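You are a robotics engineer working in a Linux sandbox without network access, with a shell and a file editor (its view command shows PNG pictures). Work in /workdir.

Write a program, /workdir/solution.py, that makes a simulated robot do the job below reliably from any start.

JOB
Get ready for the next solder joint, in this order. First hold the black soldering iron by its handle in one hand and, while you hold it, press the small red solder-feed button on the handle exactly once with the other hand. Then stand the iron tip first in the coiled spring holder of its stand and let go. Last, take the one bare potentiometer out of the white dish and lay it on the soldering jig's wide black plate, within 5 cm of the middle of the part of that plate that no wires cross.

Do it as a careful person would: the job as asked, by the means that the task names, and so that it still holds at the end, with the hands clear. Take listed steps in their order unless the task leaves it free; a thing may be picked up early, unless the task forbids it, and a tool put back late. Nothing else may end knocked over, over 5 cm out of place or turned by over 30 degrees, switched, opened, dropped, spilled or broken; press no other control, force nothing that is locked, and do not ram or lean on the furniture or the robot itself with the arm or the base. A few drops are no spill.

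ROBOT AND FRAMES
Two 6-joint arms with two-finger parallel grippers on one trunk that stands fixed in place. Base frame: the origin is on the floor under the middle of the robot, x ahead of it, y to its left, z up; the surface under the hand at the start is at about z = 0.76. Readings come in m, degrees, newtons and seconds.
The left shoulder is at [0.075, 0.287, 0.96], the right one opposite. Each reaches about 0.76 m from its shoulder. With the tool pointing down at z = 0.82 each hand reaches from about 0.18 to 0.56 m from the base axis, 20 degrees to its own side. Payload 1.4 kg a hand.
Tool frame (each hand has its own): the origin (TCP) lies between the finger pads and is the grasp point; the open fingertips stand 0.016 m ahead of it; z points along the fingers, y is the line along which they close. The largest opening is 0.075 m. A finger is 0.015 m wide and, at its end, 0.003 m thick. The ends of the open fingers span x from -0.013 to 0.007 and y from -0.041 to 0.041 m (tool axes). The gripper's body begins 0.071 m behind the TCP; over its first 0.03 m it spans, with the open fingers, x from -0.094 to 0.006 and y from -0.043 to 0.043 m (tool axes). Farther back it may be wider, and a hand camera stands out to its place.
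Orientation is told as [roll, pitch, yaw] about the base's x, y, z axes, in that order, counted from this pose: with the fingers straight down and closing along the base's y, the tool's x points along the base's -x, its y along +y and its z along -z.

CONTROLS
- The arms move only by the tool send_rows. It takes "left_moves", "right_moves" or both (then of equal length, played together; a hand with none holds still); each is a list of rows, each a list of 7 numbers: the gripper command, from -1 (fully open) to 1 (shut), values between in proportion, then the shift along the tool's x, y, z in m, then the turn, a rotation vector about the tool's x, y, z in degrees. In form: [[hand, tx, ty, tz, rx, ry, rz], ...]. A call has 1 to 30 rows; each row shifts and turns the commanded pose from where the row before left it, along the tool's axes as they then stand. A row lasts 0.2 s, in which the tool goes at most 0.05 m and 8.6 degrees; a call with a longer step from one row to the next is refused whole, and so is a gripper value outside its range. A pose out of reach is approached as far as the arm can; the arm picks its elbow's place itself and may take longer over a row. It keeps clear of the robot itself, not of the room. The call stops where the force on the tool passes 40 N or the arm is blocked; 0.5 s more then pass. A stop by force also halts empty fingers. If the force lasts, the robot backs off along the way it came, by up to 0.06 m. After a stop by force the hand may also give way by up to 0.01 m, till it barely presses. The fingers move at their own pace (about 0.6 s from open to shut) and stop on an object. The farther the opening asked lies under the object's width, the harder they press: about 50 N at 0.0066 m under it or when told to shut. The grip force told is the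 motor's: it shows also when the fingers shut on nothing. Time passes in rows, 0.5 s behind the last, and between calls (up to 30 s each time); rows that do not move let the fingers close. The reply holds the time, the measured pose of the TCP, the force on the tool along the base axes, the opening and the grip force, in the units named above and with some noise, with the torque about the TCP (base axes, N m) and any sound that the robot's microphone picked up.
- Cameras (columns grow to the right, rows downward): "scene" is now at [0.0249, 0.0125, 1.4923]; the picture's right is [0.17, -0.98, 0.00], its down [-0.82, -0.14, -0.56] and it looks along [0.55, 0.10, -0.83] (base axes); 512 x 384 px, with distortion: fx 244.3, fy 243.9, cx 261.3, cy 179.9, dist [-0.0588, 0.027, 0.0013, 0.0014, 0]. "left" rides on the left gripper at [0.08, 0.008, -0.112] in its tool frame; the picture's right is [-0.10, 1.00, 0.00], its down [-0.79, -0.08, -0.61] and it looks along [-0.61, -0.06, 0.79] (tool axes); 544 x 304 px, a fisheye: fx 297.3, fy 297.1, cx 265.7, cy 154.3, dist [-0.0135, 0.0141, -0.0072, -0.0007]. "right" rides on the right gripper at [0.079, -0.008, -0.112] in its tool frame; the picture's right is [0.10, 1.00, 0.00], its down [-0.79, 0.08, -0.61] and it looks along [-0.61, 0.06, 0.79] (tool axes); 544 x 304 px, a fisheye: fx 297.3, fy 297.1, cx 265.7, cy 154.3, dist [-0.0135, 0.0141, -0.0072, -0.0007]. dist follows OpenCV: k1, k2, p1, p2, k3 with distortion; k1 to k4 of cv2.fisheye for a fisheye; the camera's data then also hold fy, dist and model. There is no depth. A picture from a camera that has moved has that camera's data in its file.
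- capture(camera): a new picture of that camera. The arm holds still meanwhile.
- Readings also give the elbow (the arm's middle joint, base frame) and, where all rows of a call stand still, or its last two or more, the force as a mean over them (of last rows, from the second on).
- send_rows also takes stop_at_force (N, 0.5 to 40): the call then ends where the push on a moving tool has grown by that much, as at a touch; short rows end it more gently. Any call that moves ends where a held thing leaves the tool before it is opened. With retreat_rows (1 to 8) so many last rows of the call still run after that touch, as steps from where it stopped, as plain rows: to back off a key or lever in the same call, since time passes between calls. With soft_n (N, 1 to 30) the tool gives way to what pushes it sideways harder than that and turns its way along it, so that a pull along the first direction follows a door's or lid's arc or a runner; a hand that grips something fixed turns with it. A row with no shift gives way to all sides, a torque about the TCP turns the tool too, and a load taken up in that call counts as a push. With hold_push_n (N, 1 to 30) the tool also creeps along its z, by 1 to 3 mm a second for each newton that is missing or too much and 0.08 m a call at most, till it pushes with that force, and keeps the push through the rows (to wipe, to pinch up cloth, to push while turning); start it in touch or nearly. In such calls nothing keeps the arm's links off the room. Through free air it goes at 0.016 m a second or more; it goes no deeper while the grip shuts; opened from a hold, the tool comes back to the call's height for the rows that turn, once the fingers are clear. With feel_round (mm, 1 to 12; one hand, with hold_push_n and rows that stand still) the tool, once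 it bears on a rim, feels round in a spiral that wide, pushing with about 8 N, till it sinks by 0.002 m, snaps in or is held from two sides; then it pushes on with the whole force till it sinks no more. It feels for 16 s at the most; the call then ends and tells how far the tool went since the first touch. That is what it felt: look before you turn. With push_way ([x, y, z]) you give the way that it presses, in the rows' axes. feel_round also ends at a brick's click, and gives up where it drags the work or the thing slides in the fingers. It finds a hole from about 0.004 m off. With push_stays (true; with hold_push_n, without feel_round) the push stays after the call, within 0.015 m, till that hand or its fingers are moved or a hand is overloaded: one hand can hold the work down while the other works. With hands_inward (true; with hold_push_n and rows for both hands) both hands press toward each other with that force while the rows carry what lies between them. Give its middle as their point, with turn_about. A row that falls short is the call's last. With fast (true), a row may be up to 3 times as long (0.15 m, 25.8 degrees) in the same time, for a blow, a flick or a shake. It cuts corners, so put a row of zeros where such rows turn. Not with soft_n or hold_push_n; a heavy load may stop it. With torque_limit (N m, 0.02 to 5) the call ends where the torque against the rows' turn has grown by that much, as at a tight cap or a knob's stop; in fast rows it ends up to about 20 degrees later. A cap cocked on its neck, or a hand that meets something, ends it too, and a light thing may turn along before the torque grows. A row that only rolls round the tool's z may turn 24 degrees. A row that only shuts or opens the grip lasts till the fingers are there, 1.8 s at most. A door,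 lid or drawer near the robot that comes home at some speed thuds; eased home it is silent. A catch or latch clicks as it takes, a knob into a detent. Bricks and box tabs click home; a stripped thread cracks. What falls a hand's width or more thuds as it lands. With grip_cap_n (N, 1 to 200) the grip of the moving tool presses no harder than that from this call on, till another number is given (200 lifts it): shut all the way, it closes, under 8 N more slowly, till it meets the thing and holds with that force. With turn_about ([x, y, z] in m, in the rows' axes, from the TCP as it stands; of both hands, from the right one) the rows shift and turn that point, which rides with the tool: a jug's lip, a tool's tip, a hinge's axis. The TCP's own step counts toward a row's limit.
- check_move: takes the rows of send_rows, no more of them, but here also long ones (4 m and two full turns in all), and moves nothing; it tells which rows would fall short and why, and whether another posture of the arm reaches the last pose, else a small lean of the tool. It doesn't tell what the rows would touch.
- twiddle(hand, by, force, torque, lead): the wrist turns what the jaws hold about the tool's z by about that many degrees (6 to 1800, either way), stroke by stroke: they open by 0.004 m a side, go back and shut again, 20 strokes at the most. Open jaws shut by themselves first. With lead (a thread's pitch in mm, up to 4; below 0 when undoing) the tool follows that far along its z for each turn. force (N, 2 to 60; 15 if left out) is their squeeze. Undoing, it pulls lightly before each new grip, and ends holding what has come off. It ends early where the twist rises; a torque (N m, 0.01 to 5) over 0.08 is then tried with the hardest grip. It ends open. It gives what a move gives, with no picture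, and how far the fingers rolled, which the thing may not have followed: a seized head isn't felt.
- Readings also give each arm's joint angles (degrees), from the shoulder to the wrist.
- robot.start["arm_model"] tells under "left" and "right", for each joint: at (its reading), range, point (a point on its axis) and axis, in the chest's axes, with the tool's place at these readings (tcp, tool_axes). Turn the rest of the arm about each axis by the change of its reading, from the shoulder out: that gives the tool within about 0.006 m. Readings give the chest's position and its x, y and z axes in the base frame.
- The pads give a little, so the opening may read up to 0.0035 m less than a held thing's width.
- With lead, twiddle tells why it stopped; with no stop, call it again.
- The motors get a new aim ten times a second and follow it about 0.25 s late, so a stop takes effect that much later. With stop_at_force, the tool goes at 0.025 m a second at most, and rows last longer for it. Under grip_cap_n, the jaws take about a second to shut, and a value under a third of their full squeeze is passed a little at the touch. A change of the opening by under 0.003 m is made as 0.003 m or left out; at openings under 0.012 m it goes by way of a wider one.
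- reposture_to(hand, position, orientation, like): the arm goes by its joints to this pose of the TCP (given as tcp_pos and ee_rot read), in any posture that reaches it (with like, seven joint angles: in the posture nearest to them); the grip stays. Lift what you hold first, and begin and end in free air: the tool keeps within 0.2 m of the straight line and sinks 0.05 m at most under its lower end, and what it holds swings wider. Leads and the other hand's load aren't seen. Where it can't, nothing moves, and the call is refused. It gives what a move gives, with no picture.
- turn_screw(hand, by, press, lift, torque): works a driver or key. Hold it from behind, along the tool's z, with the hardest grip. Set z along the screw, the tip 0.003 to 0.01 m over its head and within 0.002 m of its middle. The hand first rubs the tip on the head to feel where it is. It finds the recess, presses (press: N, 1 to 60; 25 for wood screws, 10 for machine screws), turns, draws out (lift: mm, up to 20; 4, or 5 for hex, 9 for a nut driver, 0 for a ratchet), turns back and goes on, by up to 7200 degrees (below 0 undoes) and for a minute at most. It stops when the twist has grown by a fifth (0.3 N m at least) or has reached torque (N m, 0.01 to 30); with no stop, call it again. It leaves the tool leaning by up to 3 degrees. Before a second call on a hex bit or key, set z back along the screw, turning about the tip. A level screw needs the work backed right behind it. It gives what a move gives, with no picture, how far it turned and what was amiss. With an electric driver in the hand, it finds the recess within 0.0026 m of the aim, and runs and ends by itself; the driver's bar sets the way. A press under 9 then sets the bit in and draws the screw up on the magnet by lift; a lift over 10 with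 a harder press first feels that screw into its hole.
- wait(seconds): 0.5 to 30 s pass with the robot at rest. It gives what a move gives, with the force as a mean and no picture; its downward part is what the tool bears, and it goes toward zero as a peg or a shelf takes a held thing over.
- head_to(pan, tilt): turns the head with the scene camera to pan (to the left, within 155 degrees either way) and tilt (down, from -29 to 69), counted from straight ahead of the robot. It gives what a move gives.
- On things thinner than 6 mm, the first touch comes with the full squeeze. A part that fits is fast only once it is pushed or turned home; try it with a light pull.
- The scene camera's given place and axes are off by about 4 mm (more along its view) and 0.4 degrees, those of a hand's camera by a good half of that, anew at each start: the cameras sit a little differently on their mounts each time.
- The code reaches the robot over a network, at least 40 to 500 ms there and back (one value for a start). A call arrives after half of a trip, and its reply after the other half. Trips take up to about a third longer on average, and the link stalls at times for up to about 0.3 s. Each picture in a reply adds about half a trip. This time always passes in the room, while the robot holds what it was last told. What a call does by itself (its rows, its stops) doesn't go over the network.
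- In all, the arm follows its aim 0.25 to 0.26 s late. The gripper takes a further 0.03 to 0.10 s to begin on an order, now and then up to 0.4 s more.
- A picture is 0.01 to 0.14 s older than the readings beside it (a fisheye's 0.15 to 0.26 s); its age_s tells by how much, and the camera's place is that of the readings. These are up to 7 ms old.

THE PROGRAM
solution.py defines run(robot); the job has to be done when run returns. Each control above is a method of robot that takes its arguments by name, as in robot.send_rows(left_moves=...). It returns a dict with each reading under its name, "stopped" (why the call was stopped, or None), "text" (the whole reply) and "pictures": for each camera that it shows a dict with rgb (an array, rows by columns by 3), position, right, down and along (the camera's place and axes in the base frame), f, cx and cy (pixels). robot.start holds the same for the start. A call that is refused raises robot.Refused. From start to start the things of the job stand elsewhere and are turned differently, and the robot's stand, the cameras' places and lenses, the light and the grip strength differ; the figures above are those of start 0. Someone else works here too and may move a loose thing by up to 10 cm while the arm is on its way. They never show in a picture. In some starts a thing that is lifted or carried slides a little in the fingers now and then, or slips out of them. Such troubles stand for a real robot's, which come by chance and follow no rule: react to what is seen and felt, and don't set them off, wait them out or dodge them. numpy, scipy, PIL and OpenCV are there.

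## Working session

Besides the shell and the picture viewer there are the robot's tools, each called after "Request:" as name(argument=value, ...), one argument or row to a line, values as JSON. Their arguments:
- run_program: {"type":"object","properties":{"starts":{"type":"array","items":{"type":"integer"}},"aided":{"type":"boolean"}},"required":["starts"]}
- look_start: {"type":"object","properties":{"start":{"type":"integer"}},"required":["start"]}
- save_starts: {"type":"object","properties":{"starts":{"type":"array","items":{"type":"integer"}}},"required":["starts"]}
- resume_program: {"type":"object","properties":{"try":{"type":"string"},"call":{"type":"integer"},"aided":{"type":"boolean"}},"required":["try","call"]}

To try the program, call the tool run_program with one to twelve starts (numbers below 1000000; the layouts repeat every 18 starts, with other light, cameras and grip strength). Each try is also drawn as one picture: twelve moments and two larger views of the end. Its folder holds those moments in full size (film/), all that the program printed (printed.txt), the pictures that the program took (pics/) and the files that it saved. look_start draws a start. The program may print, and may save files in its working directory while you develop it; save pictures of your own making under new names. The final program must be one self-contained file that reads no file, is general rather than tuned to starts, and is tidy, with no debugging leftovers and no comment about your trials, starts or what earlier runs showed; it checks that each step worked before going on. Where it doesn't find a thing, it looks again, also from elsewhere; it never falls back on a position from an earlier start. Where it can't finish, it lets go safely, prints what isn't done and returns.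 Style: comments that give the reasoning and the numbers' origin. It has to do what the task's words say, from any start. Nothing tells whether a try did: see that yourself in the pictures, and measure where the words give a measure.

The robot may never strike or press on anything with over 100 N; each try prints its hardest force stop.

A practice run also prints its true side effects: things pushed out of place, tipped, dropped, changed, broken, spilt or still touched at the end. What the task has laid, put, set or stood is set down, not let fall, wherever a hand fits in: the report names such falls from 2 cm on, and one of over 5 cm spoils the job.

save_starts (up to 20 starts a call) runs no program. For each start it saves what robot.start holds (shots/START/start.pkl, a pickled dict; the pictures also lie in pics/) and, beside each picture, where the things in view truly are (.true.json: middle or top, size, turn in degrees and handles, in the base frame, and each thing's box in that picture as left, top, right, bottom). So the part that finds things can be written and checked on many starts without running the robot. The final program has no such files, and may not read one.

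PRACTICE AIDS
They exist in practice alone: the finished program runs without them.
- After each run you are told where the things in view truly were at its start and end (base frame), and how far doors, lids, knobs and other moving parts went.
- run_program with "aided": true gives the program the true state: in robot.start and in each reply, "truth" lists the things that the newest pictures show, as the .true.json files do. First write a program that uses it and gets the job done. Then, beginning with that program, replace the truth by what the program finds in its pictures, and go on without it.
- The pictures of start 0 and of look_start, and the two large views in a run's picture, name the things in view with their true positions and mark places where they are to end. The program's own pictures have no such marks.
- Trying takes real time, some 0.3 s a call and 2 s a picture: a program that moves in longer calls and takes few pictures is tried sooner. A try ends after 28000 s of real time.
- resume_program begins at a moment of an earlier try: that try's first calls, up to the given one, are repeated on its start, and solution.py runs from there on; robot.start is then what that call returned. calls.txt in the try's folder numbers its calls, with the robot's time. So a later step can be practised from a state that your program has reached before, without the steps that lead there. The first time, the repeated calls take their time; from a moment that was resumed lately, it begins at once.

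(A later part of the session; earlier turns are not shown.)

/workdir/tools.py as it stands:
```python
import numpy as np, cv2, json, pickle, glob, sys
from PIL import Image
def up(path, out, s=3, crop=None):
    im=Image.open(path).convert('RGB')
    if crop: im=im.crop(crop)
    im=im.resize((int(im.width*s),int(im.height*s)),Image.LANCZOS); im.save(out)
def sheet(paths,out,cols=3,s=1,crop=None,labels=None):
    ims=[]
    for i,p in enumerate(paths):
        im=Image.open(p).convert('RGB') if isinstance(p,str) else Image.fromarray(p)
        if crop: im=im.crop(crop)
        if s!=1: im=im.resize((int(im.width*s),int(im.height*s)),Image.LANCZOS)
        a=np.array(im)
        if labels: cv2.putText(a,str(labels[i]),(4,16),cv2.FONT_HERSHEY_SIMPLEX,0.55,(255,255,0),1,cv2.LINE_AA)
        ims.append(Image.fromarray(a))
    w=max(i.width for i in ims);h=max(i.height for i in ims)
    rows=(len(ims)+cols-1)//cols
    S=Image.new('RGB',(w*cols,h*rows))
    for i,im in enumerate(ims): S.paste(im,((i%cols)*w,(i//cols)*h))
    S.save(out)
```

View /workdir/tmp/a.png

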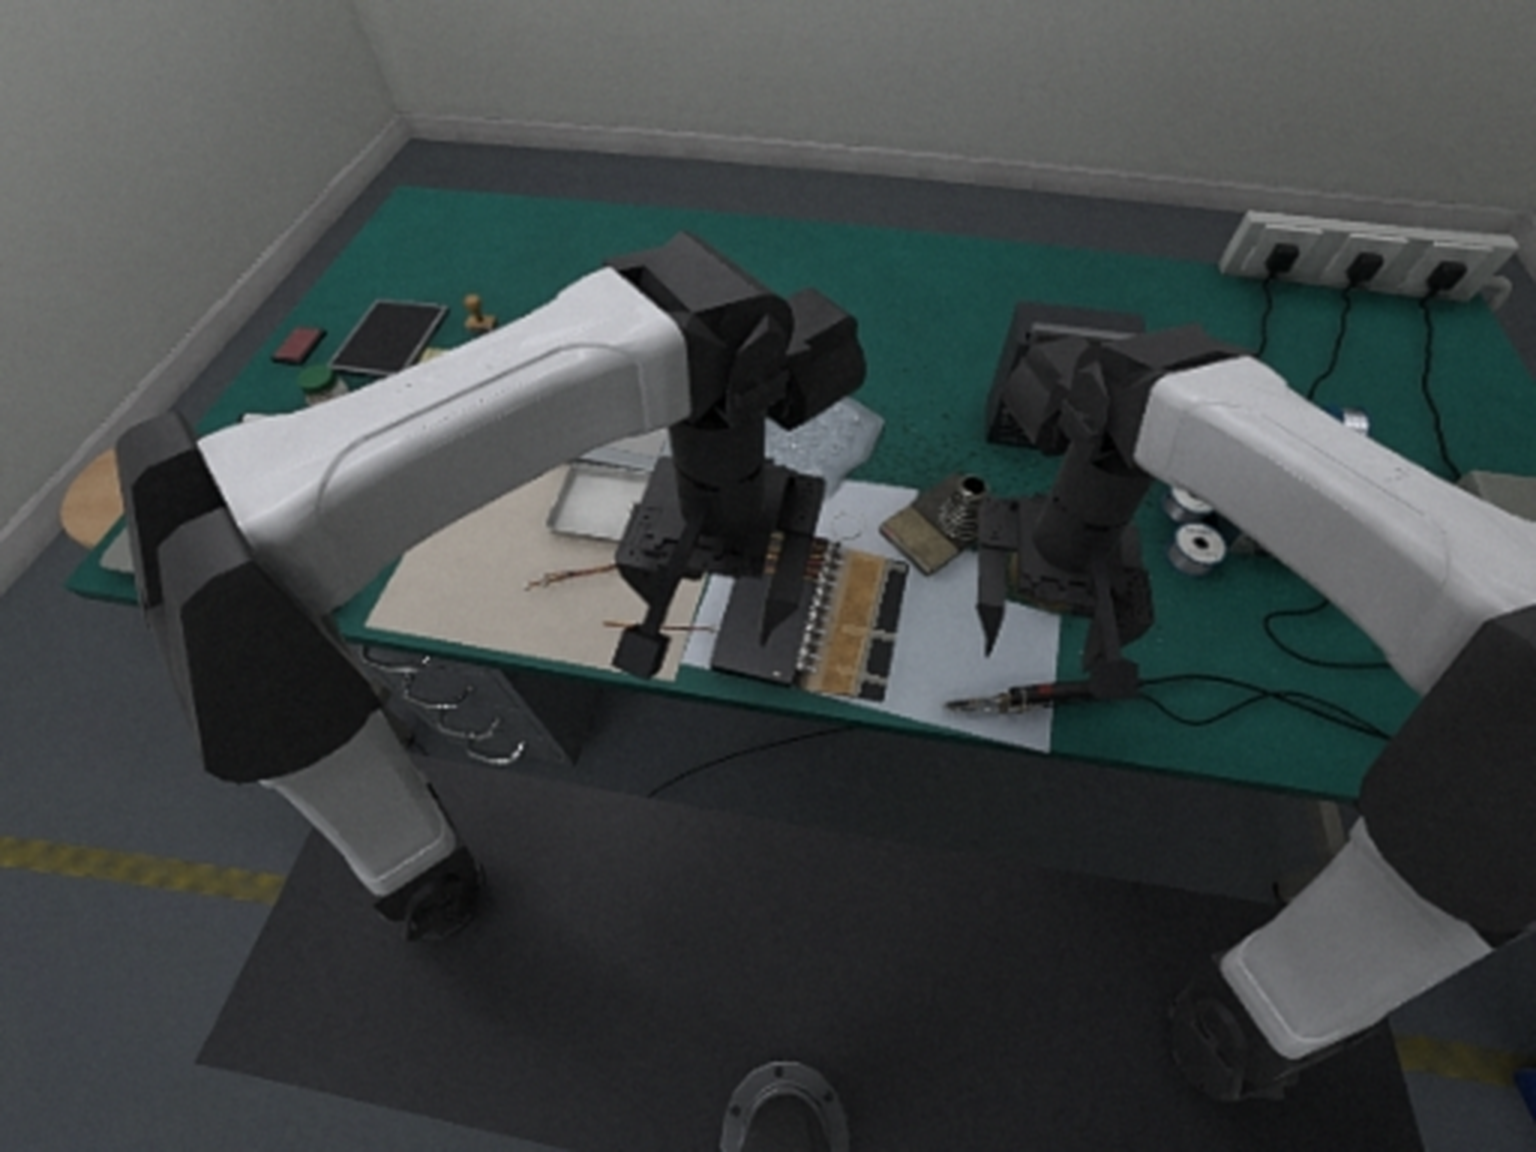

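View /workdir/tmp/b.png

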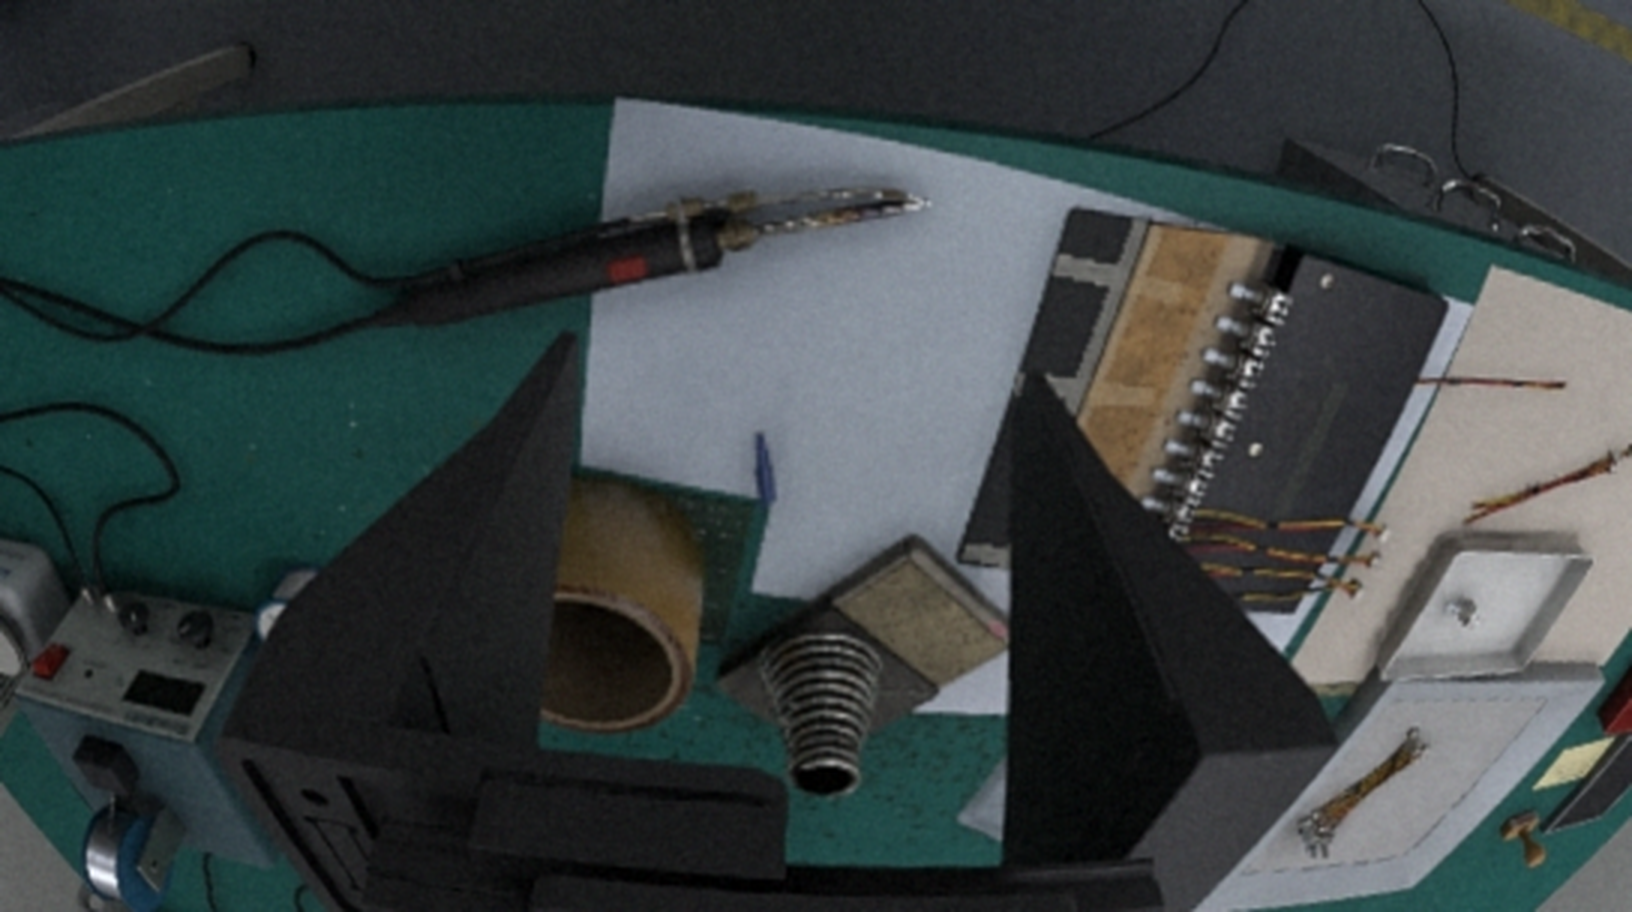

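View /workdir/tmp/c.png

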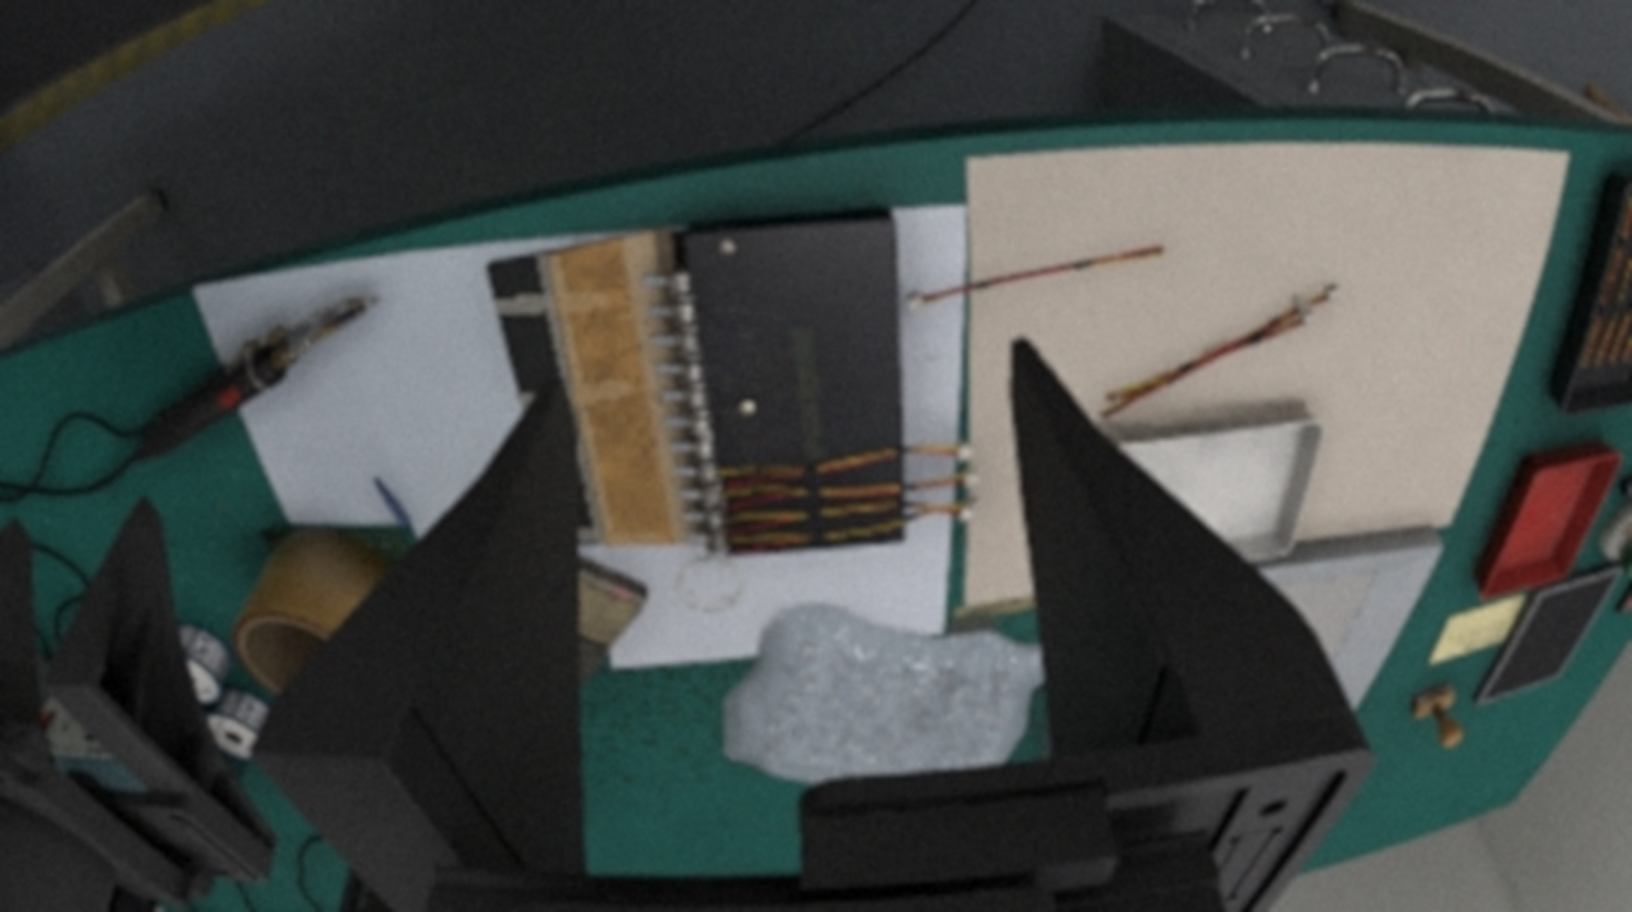

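```bash
cd /workdir; python3 -c "
from tools import *
sheet([f'shots/{s}/pics/000_scene.png' for s in range(9)],'tmp/a.png',3,1.2,labels=range(9))
sheet([f'shots/{s}/pics/000_right.png' for s in range(18)],'tmp/b.png',3,1,labels=range(18))
sheet([f'shots/{s}/pics/000_left.png' for s in range(18)],'tmp/c.png',3,1,labels=range(18))
"
```

```text
(no output)
```

View /workdir/tmp/a.png

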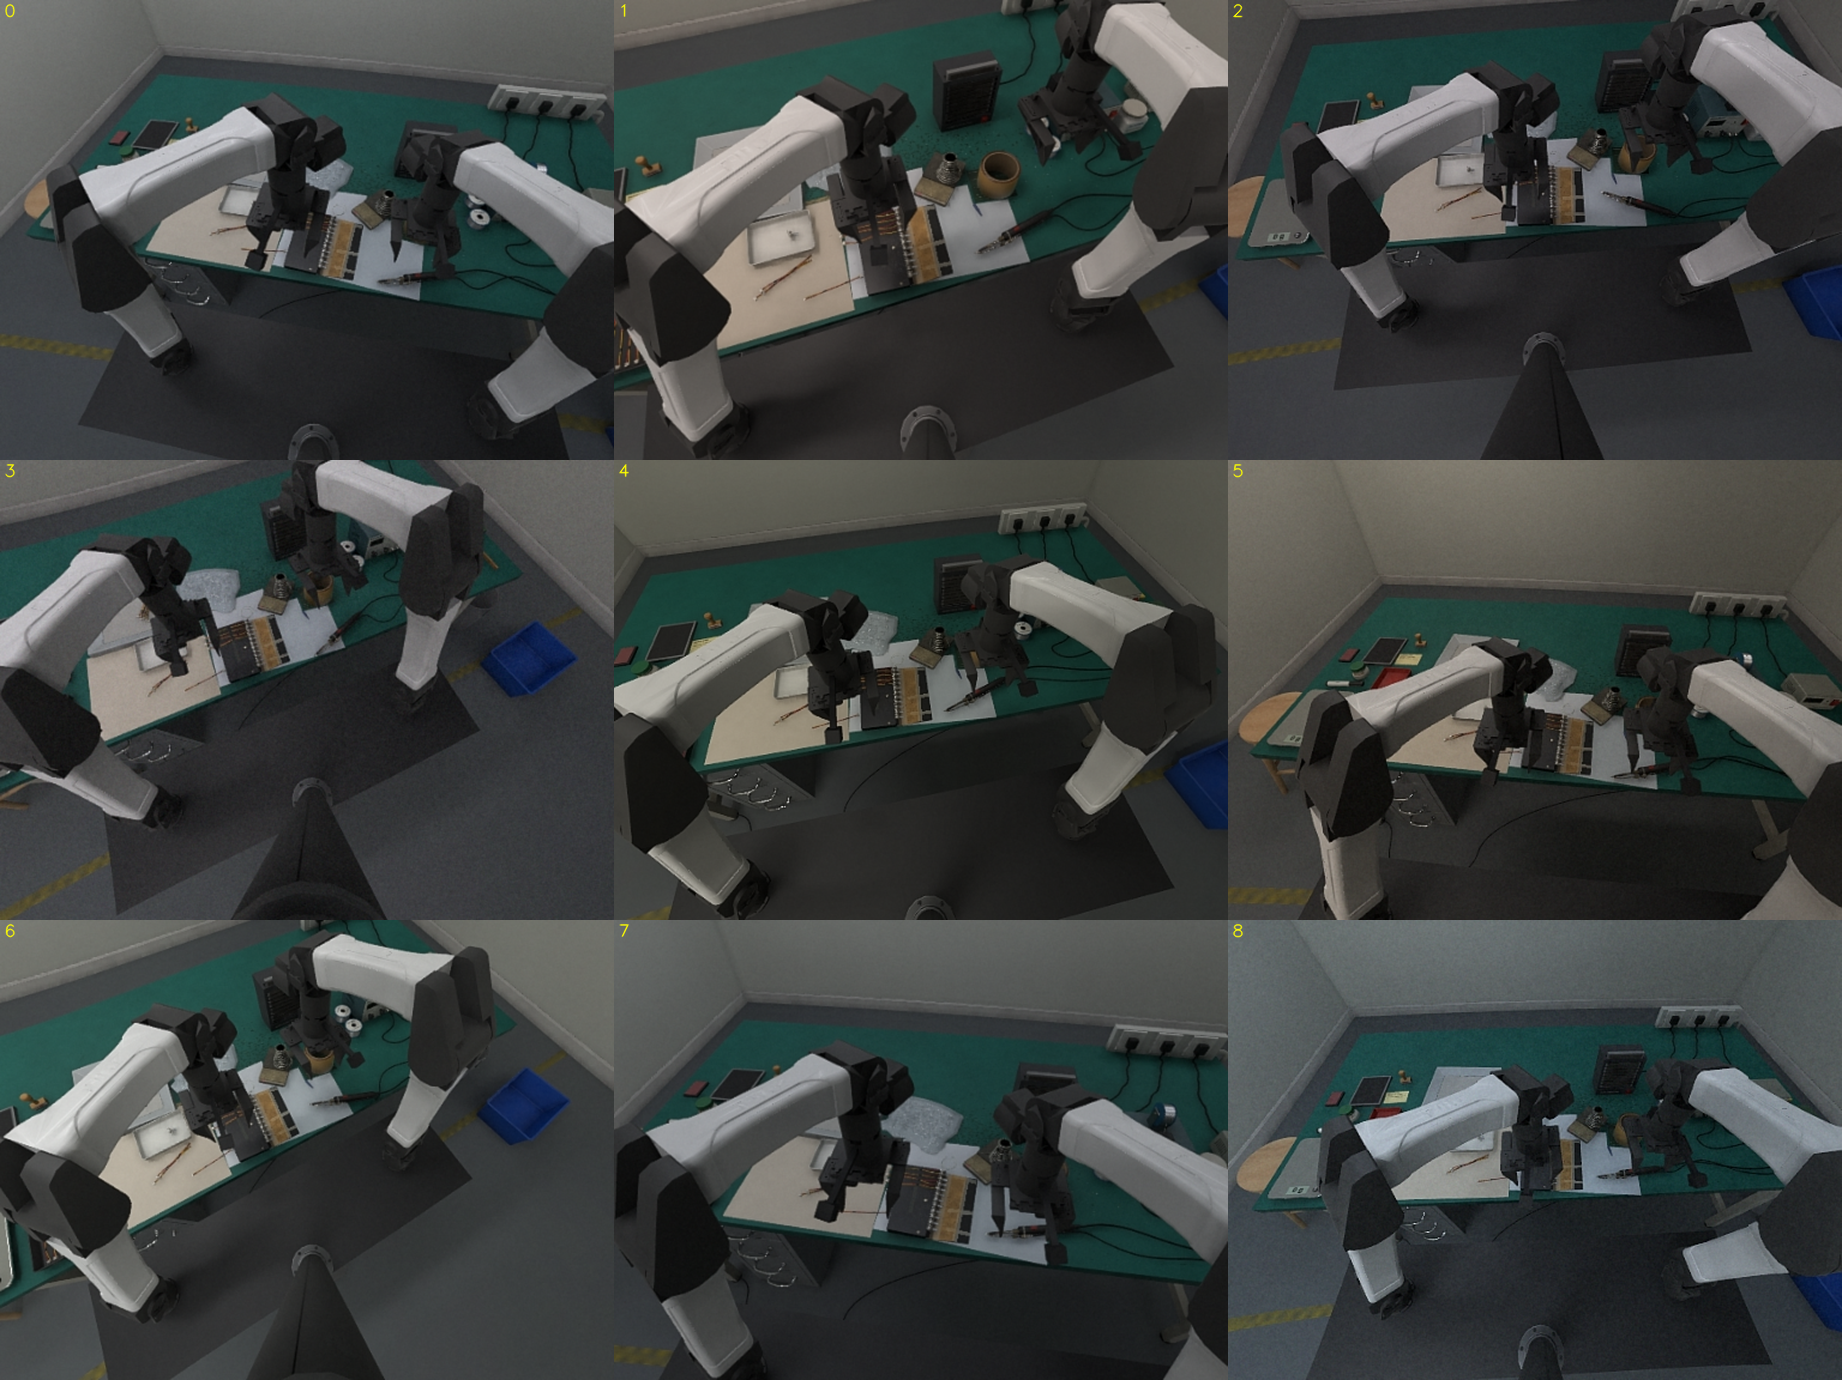

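View /workdir/tmp/b.png

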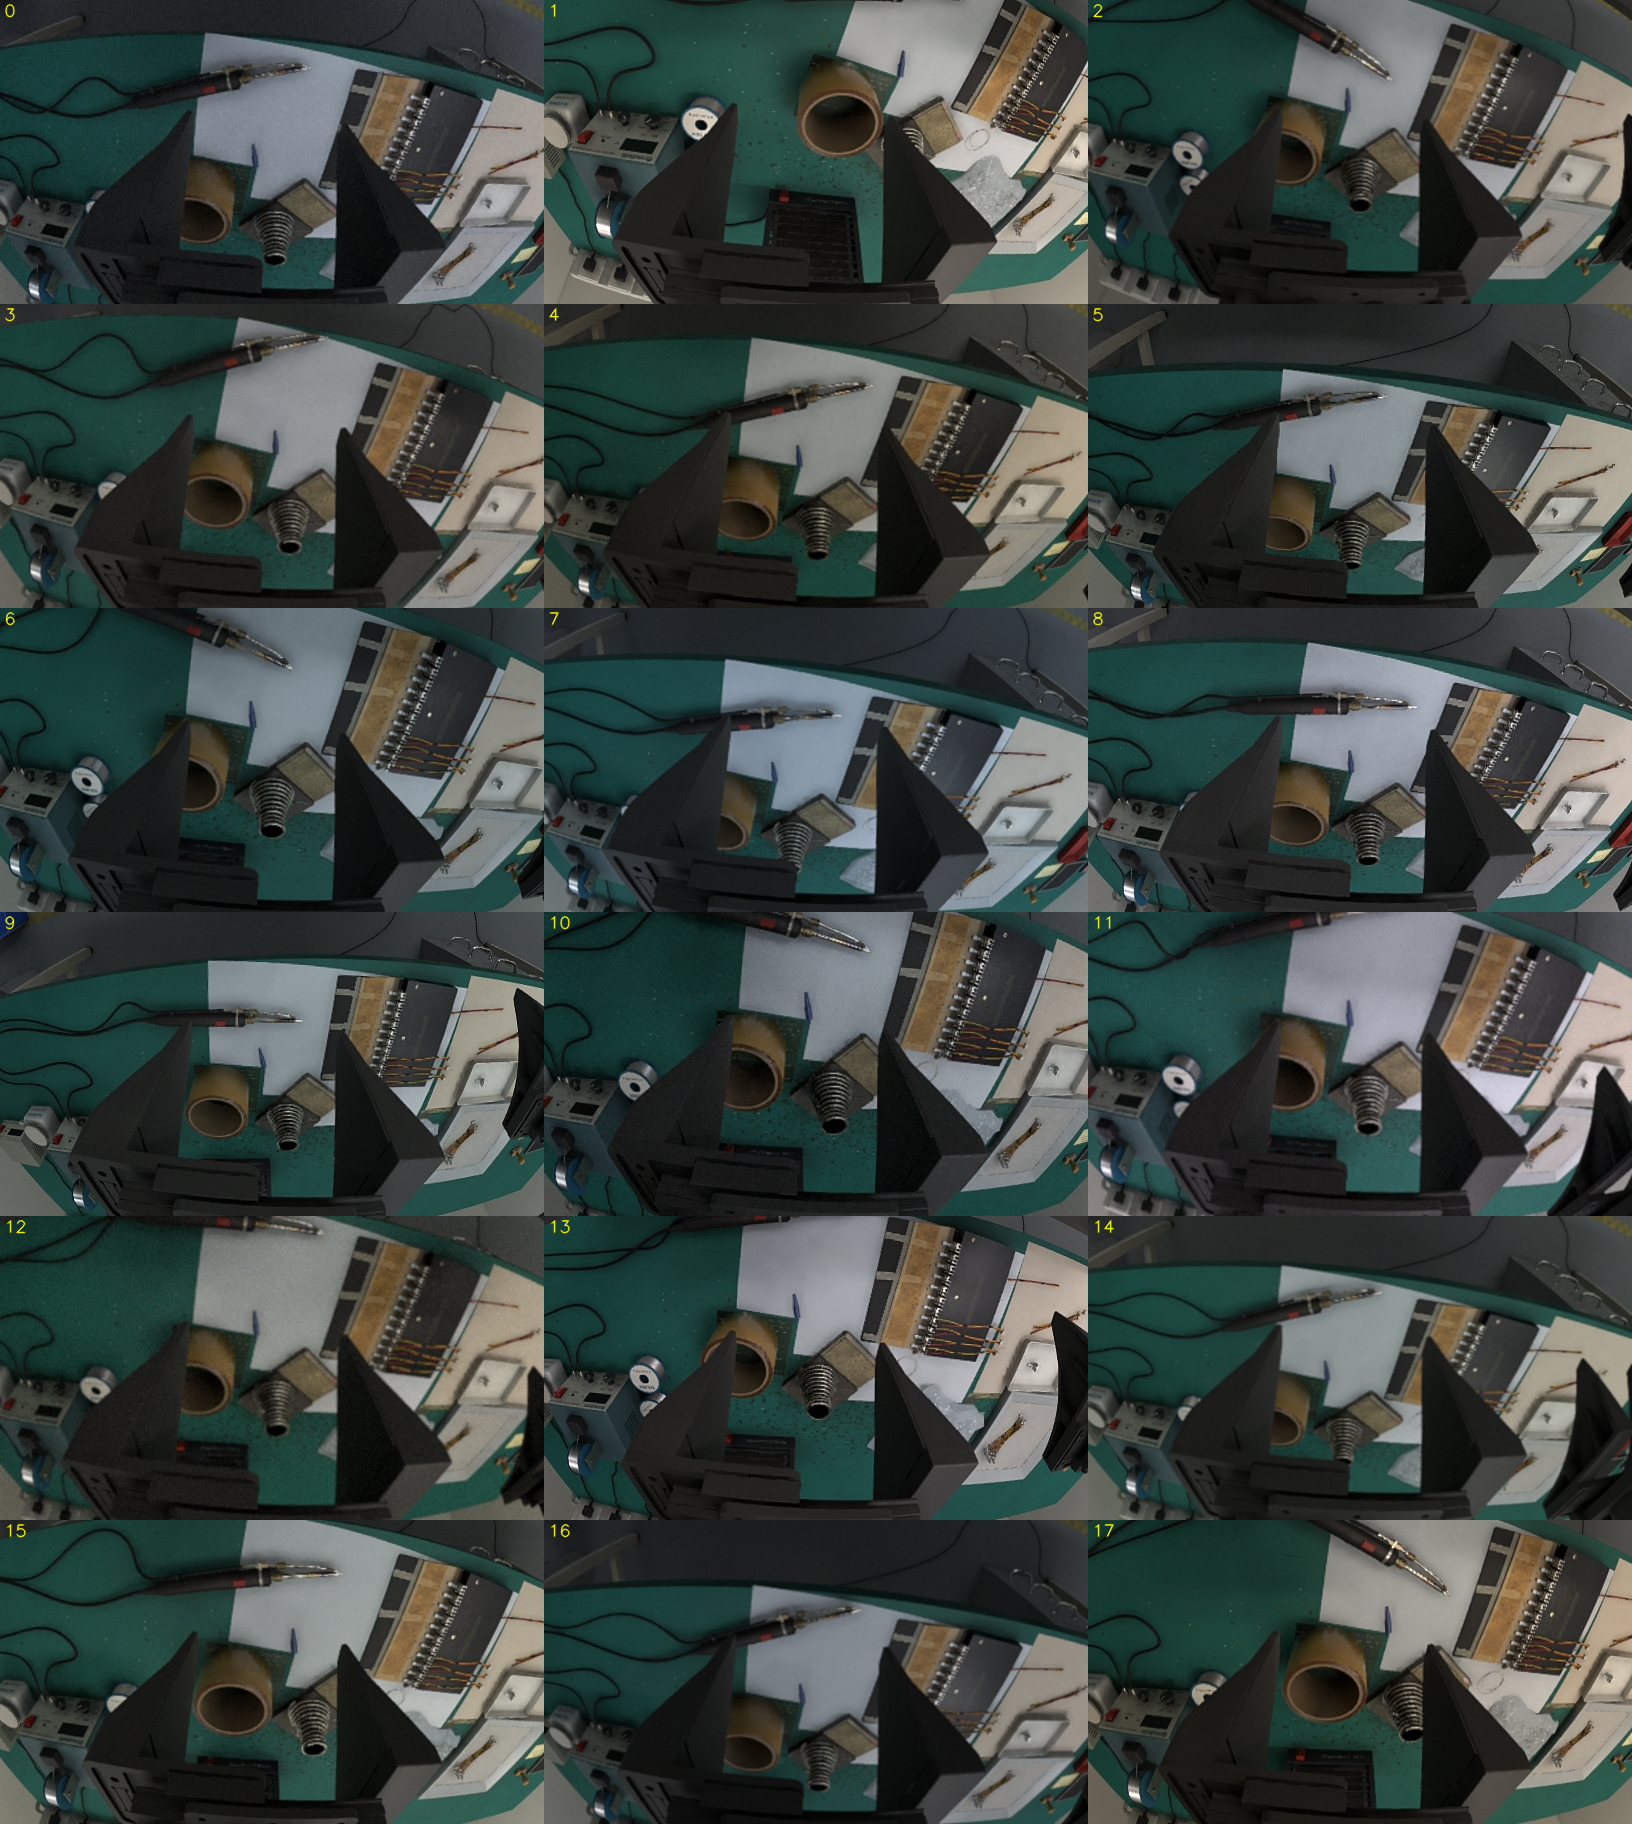

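View /workdir/tmp/c.png

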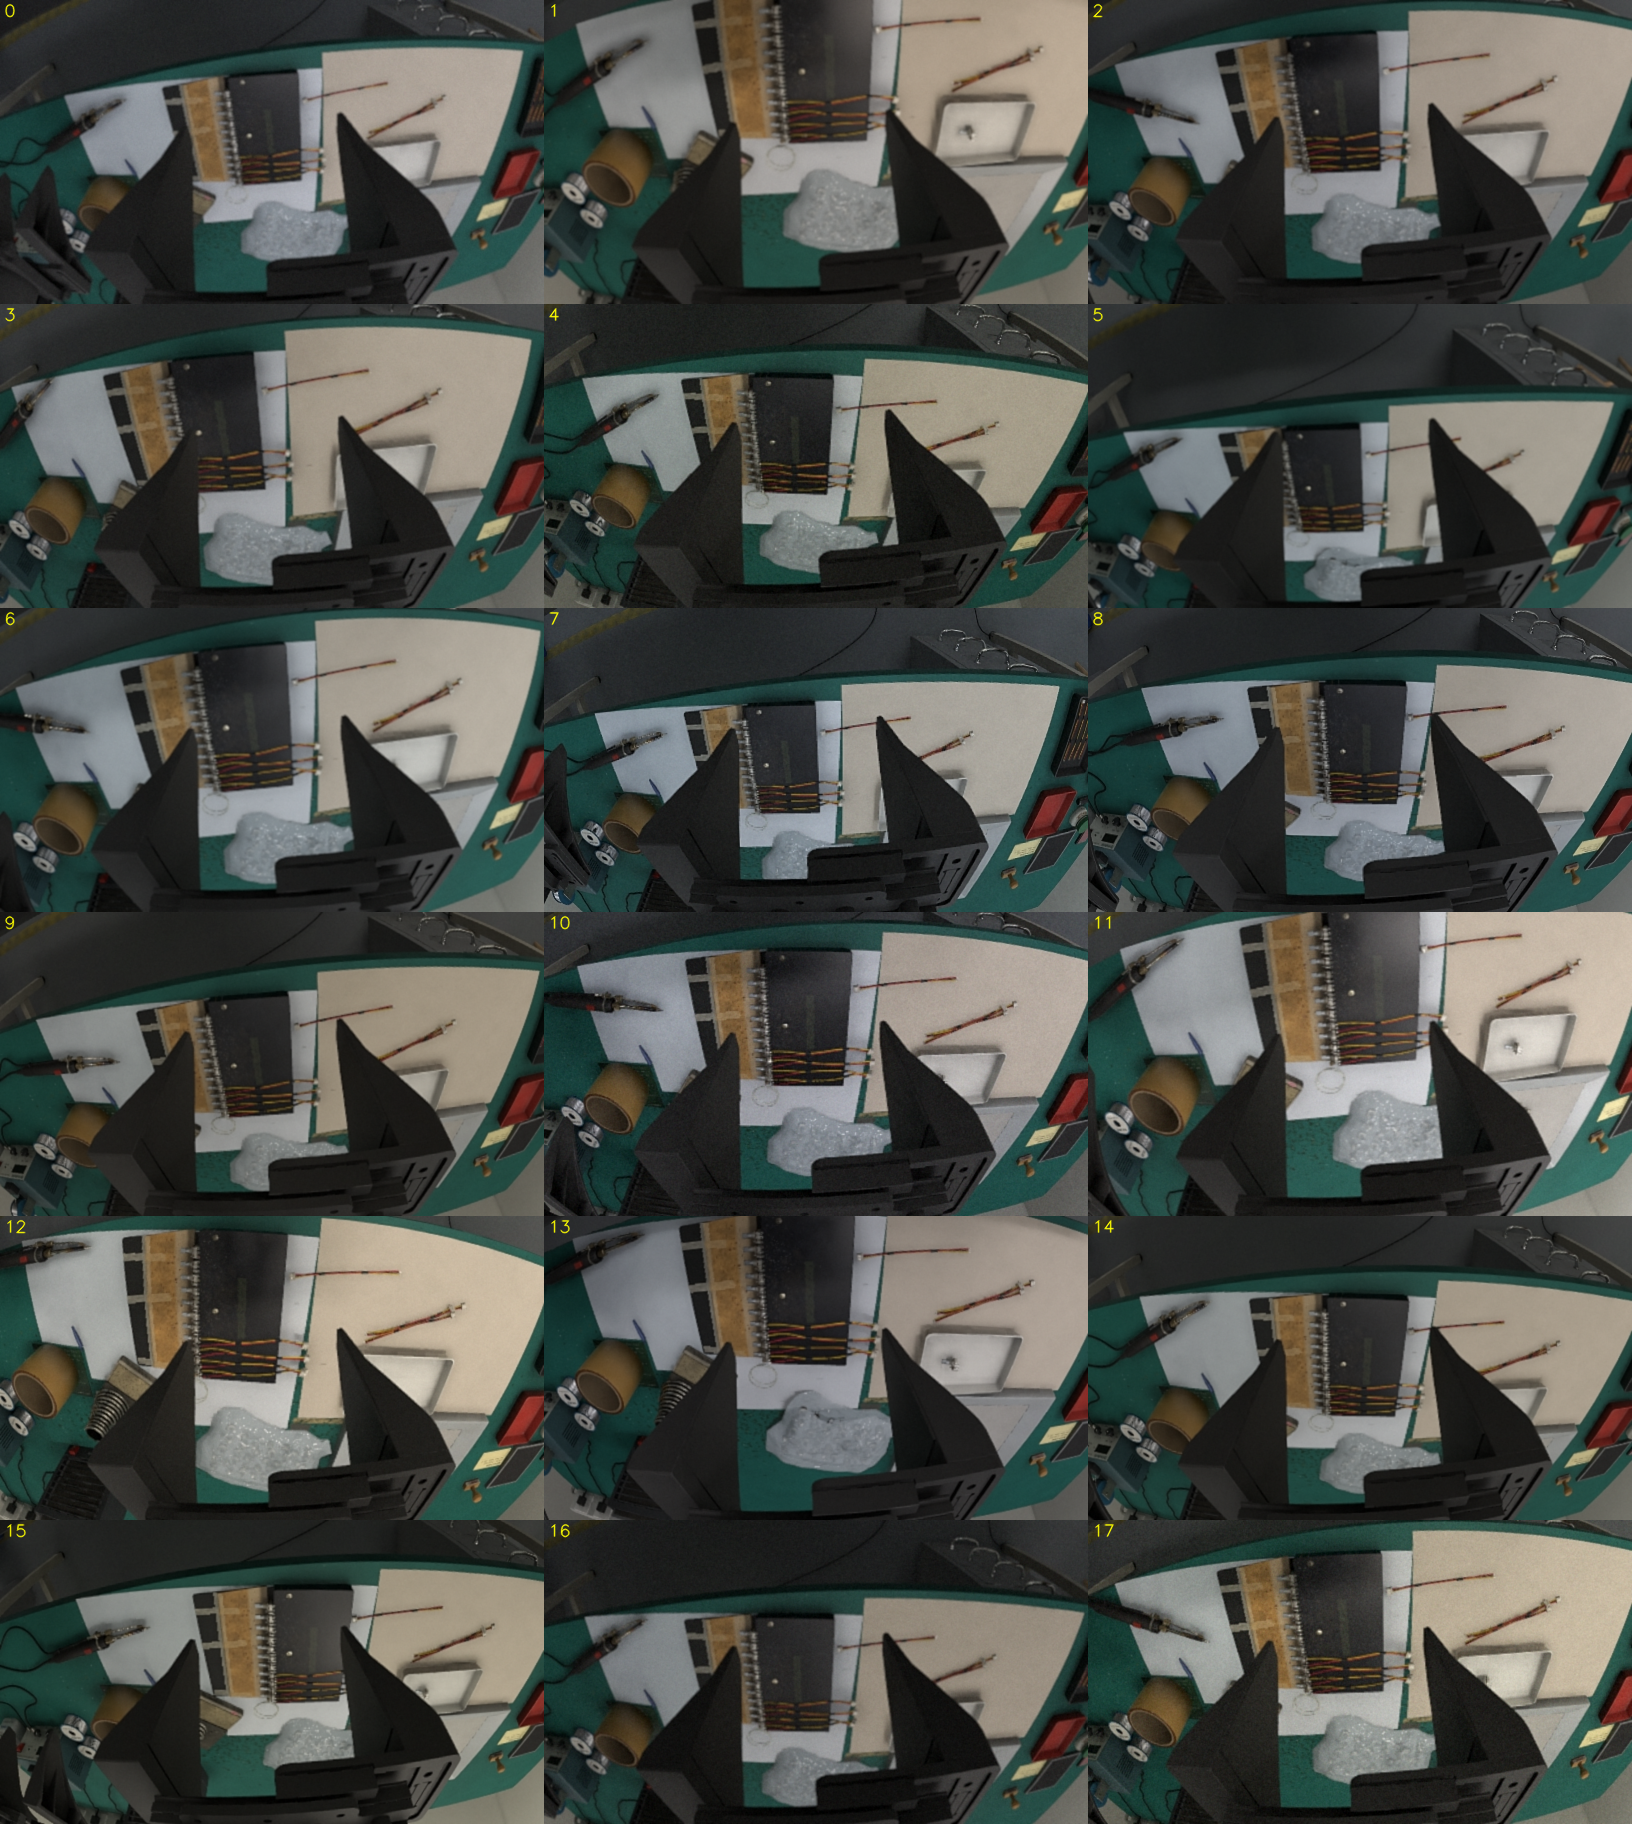

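```bash
cd /workdir; cat > solution.py <<'E'
import numpy as np, os, sys, time
def brief(r):
    print({k:v for k,v in r.items() if k not in('pictures','text','truth','arm_model')}, list(r.get('pictures',{}).keys()))
def run(robot):
    print(os.getcwd(), os.listdir('.'), os.path.exists('/workdir/tools.py'), os.cpu_count())
    print([a for a in dir(robot) if not a.startswith('_')])
    r=robot.send_rows(right_moves=[[-1,0,0,0,0,0,0]]*2); print(r['text']); brief(r)
    for i in range(3):
        r=robot.send_rows(right_moves=[[-1,0,0,-0.02,0,0,0]]); print(r['clock'],r['right_tcp_pos'],r['right_ee_rot'],r['right_wrist_force'])
    for i in range(6):
        r=robot.send_rows(right_moves=[[-1,0,0,0.002,0,0,0]]); print(r['clock'],r['right_tcp_pos'],r['right_ee_rot'],r['right_wrist_force'])
    for i in range(6):
        r=robot.send_rows(right_moves=[[-1,0,0.002,0.0,0,0,0]]); print(r['clock'],r['right_tcp_pos'],r['right_ee_rot'],r['right_wrist_force'])
    for i in range(6):
        r=robot.send_rows(right_moves=[[-1,0,-0.002,0.0,0,0,0]]); print(r['clock'],r['right_tcp_pos'],r['right_ee_rot'],r['right_wrist_force'])
    for i in range(6):
        r=robot.send_rows(right_moves=[[-1,0.002,0,0.0,0,0,0]]); print(r['clock'],r['right_tcp_pos'],r['right_ee_rot'],r['right_wrist_force'])
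    r=robot.wait(seconds=1); print(r['text'])
    r=robot.check_move(right_moves=[[-1,-0.5,0,0,0,0,0]]); print(r['text']); brief(r)
    r=robot.check_move(right_moves=[[-1,-0.05,0,0,0,0,0]]); print(r['text']); brief(r)
    r=robot.head_to(pan=0,tilt=55); print(r['text']); brief(r)
    r=robot.send_rows(right_moves=[[1,0,0,0,0,0,0]],left_moves=[[1,0,0,0,0,0,0]]); print(r['text']); brief(r)
    r=robot.capture(camera='left'); print(r['text']); brief(r)
    r=robot.capture(camera='right'); brief(r)
    t=time.time(); a=np.random.rand(1000,1000); a@a; print(time.time()-t)
E
```

```text
(no output)
```

Request:
run_program(
  starts=[0],
  aided=true,
)

```text
start 0: the program ran to its end; ended at 38 s after 35 calls; force stops 0; side effects: none; picture: runs/002_start0/film.png
truly, at the start (base frame, m): soldering iron middle [0.353, -0.209, 0.771], turned 106.0 degrees; solder feed button middle [0.356, -0.208, 0.782], slid to -0.0 (shut 0.0, open 0.002); spring holder top [0.564, -0.116, 0.777], turned -90.0 degrees; jig-held potentiometer middle [0.52, 0.286, 0.773], turned -90.0 degrees; black jig plate top [0.38, 0.095, 0.779], turned -95.0 degrees; short paper sheet middle [0.387, -0.158, 0.76], its own corners [[0.311, -0.076, 0.76], [0.297, -0.216, 0.761], [0.461, -0.234, 0.76], [0.479, -0.106, 0.76]], 100% lying open; pen cap middle [0.457, -0.152, 0.763], turned 94.0 degrees; lower paper sheet middle [0.428, -0.045, 0.76], its own corners [[0.326, 0.062, 0.76], [0.305, -0.128, 0.761], [0.53, -0.154, 0.76], [0.55, 0.039, 0.76]], 100% lying open; potentiometer shaft middle [0.344, 0.036, 0.77], turned to 150.0 degrees (shut 0.0, open 300.0); jig-held potentiometer middle [0.345, 0.048, 0.772], turned -95.0 degrees; potentiometer shaft middle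 [0.36, 0.034, 0.77], turned to 150.0 degrees (shut 0.0, open 300.0); potentiometer shaft middle [0.375, 0.033, 0.77], turned to 150.0 degrees (shut 0.0, open 300.0); packing tape roll middle [0.513, -0.224, 0.797], turned -90.0 degrees; jig-held potentiometer middle [0.361, 0.046, 0.772], turned -95.0 degrees; potentiometer shaft middle [0.391, 0.031, 0.77], turned to 150.0 degrees (shut 0.0, open 300.0); jig-held potentiometer middle [0.376, 0.045, 0.772], turned -95.0 degrees
truly, at the end (base frame, m): soldering iron middle [0.353, -0.209, 0.771], turned 106.0 degrees; solder feed button middle [0.356, -0.208, 0.782], slid to -0.0 (shut 0.0, open 0.002); spring holder top [0.564, -0.116, 0.777], turned -90.0 degrees; jig-held potentiometer middle [0.52, 0.286, 0.773], turned -90.0 degrees; black jig plate top [0.38, 0.095, 0.779], turned -95.0 degrees; short paper sheet middle [0.387, -0.158, 0.76], its own corners [[0.311, -0.076, 0.76], [0.297, -0.216, 0.761], [0.461, -0.234, 0.76], [0.479, -0.106, 0.76]], 100% lying open; jig-held potentiometer middle [0.345, 0.048, 0.772], turned -95.0 degrees; jig-held potentiometer middle [0.361, 0.046, 0.772], turned -95.0 degrees; jig-held potentiometer middle [0.376, 0.045, 0.772], turned -95.0 degrees; lead plug middle [0.377, 0.156, 0.763], turned to -0.1 degrees (shut 0.0, open 100.0); jig-held potentiometer middle [0.392, 0.044, 0.772], turned -95.0 degrees; pen cap middle [0.457, -0.152, 0.763], turned 94.0 degrees; jig-held potentiometer middle [0.407, 0.042, 0.772], turned -95.0 degrees; soldering jig middle [0.419, 0.046, 0.77], turned -95.0 degrees; lower paper sheet middle [0.428, -0.045, 0.76], its own corners [[0.326, 0.062, 0.76], [0.305, -0.128, 0.761], [0.53, -0.154, 0.76], [0.55, 0.039, 0.76]], 100% lying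 open; jig-held potentiometer middle [0.423, 0.041, 0.772], turned -95.0 degrees
truly, parts that move: solder feed button slides from 0 (shut) to 2 (open) mm: -0 at the start, -0 to -0 on the way, -0 at the end; potentiometer shaft turns from 0 (shut) to 300 (open) degrees: 150 at the start, 150 to 150 on the way, 150 at the end; potentiometer shaft turns from 0 (shut) to 300 (open) degrees: 150 at the start, 150 to 150 on the way, 150 at the end; potentiometer shaft turns from 0 (shut) to 300 (open) degrees: 150 at the start, 150 to 150 on the way, 150 at the end; potentiometer shaft turns from 0 (shut) to 300 (open) degrees: 150 at the start, 150 to 150 on the way, 150 at the end; lead plug turns from 0 (shut) to 100 (open) degrees: -0.1 at the start, -0.1 to -0.1 on the way, -0.1 at the end
ft_elbow': [0.108, 0.2599, 1.2211], 'right_tcp_pos': [0.2923, -0.1424, 1.0138], 'right_ee_rot': [0.3, 0.3, 0.2], 'right_wrist_force': [3.4, 0.2, 1.8], 'right_torque': [-0.01, -0.01, 0.02], 'right_finger_gap': 0.075, 'right_grasp_force': 0.1, 'right_joint angles': [29.6, 10.7, 0.0, 85.3, 84.2, 89.6, 29.4], 'right_elbow': [0.1199, -0.2659, 1.219], 'chest position': [0.0, -0.0, 0.9601], 'chest axes': [[1.0, 0.0, 0.0], [0.0, 1.0, 0.0], [0.0, 0.0, 1.0]], 'head pan, tilt': [0.1, 55.0]} []
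clock: 36.8
left_tcp_pos: [0.2559, 0.1002, 1.0249]
left_ee_rot: [0.0, -0.4, 0.0]
left_wrist_force: [-0.1, -0.9, 0.2]
left_mean force: [-0.03, -0.04, -0.01]
left_torque: [-0.01, -0.02, 0.0]
left_finger_gap: 0.0
left_grasp_force: 35.4
left_joint angles: [40.0, 9.3, 0.0, 84.2, 86.2, 90.3, 40.0]
left_elbow: [0.108, 0.2599, 1.2211]
right_tcp_pos: [0.292, -0.1422, 1.0141]
right_ee_rot: [0.3, 0.2, 0.2]
right_wrist_force: [2.7, 0.8, 0.8]
right_mean force: [2.82, 1.45, 1.28]
right_torque: [-0.01, -0.01, 0.04]
right_finger_gap: 0.0
right_grasp_force: 37.6
right_joint angles: [29.6, 10.6, 0.0, 85.3, 84.2, 89.6, 29.4]
right_elbow: [0.1199, -0.2661, 1.22]
left joints allow a turn about the tool's z of: [170.0, -80.0]
right joints allow a turn about the tool's z of: [90.0, -160.0]
chest position: [0.0, -0.0, 0.9601]
chest axes: [[1.0, 0.0, 0.0], [0.0, 1.0, 0.0], [0.0, 0.0, 1.0]]
head pan, tilt: [0.1, 55.0]
{'stopped': None, 'clock': 36.8, 'left_tcp_pos': [0.2559, 0.1002, 1.0249], 'left_ee_rot': [0.0, -0.4, 0.0], 'left_wrist_force': [-0.1, -0.9, 0.2], 'left_mean force': [-0.03, -0.04, -0.01], 'left_torque': [-0.01, -0.02, 0.0], 'left_finger_gap': 0.0, 'left_grasp_force': 35.4, 'left_joint angles': [40.0, 9.3, 0.0, 84.2, 86.2, 90.3, 40.0], 'left_elbow': [0.108, 0.2599, 1.2211], 'right_tcp_pos': [0.292, -0.1422, 1.0141], 'right_ee_rot': [0.3, 0.2, 0.2], 'right_wrist_force': [2.7, 0.8, 0.8], 'right_mean force': [2.82, 1.45, 1.28], 'right_torque': [-0.01, -0.01, 0.04], 'right_finger_gap': 0.0, 'right_grasp_force': 37.6, 'right_joint angles': [29.6, 10.6, 0.0, 85.3, 84.2, 89.6, 29.4], 'right_elbow': [0.1199, -0.2661, 1.22], "left joints allow a turn about the tool's z of": [170.0, -80.0], "right joints allow a turn about the tool's z of": [90.0, -160.0], 'chest position': [0.0, -0.0, 0.9601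], 'chest axes': [[1.0, 0.0, 0.0], [0.0, 1.0, 0.0], [0.0, 0.0, 1.0]], 'head pan, tilt': [0.1, 55.0]} []
taken
{'stopped': None, 'taken': ''} ['left']
{'stopped': None, 'taken': ''} ['right']
0.05124473571777344
```

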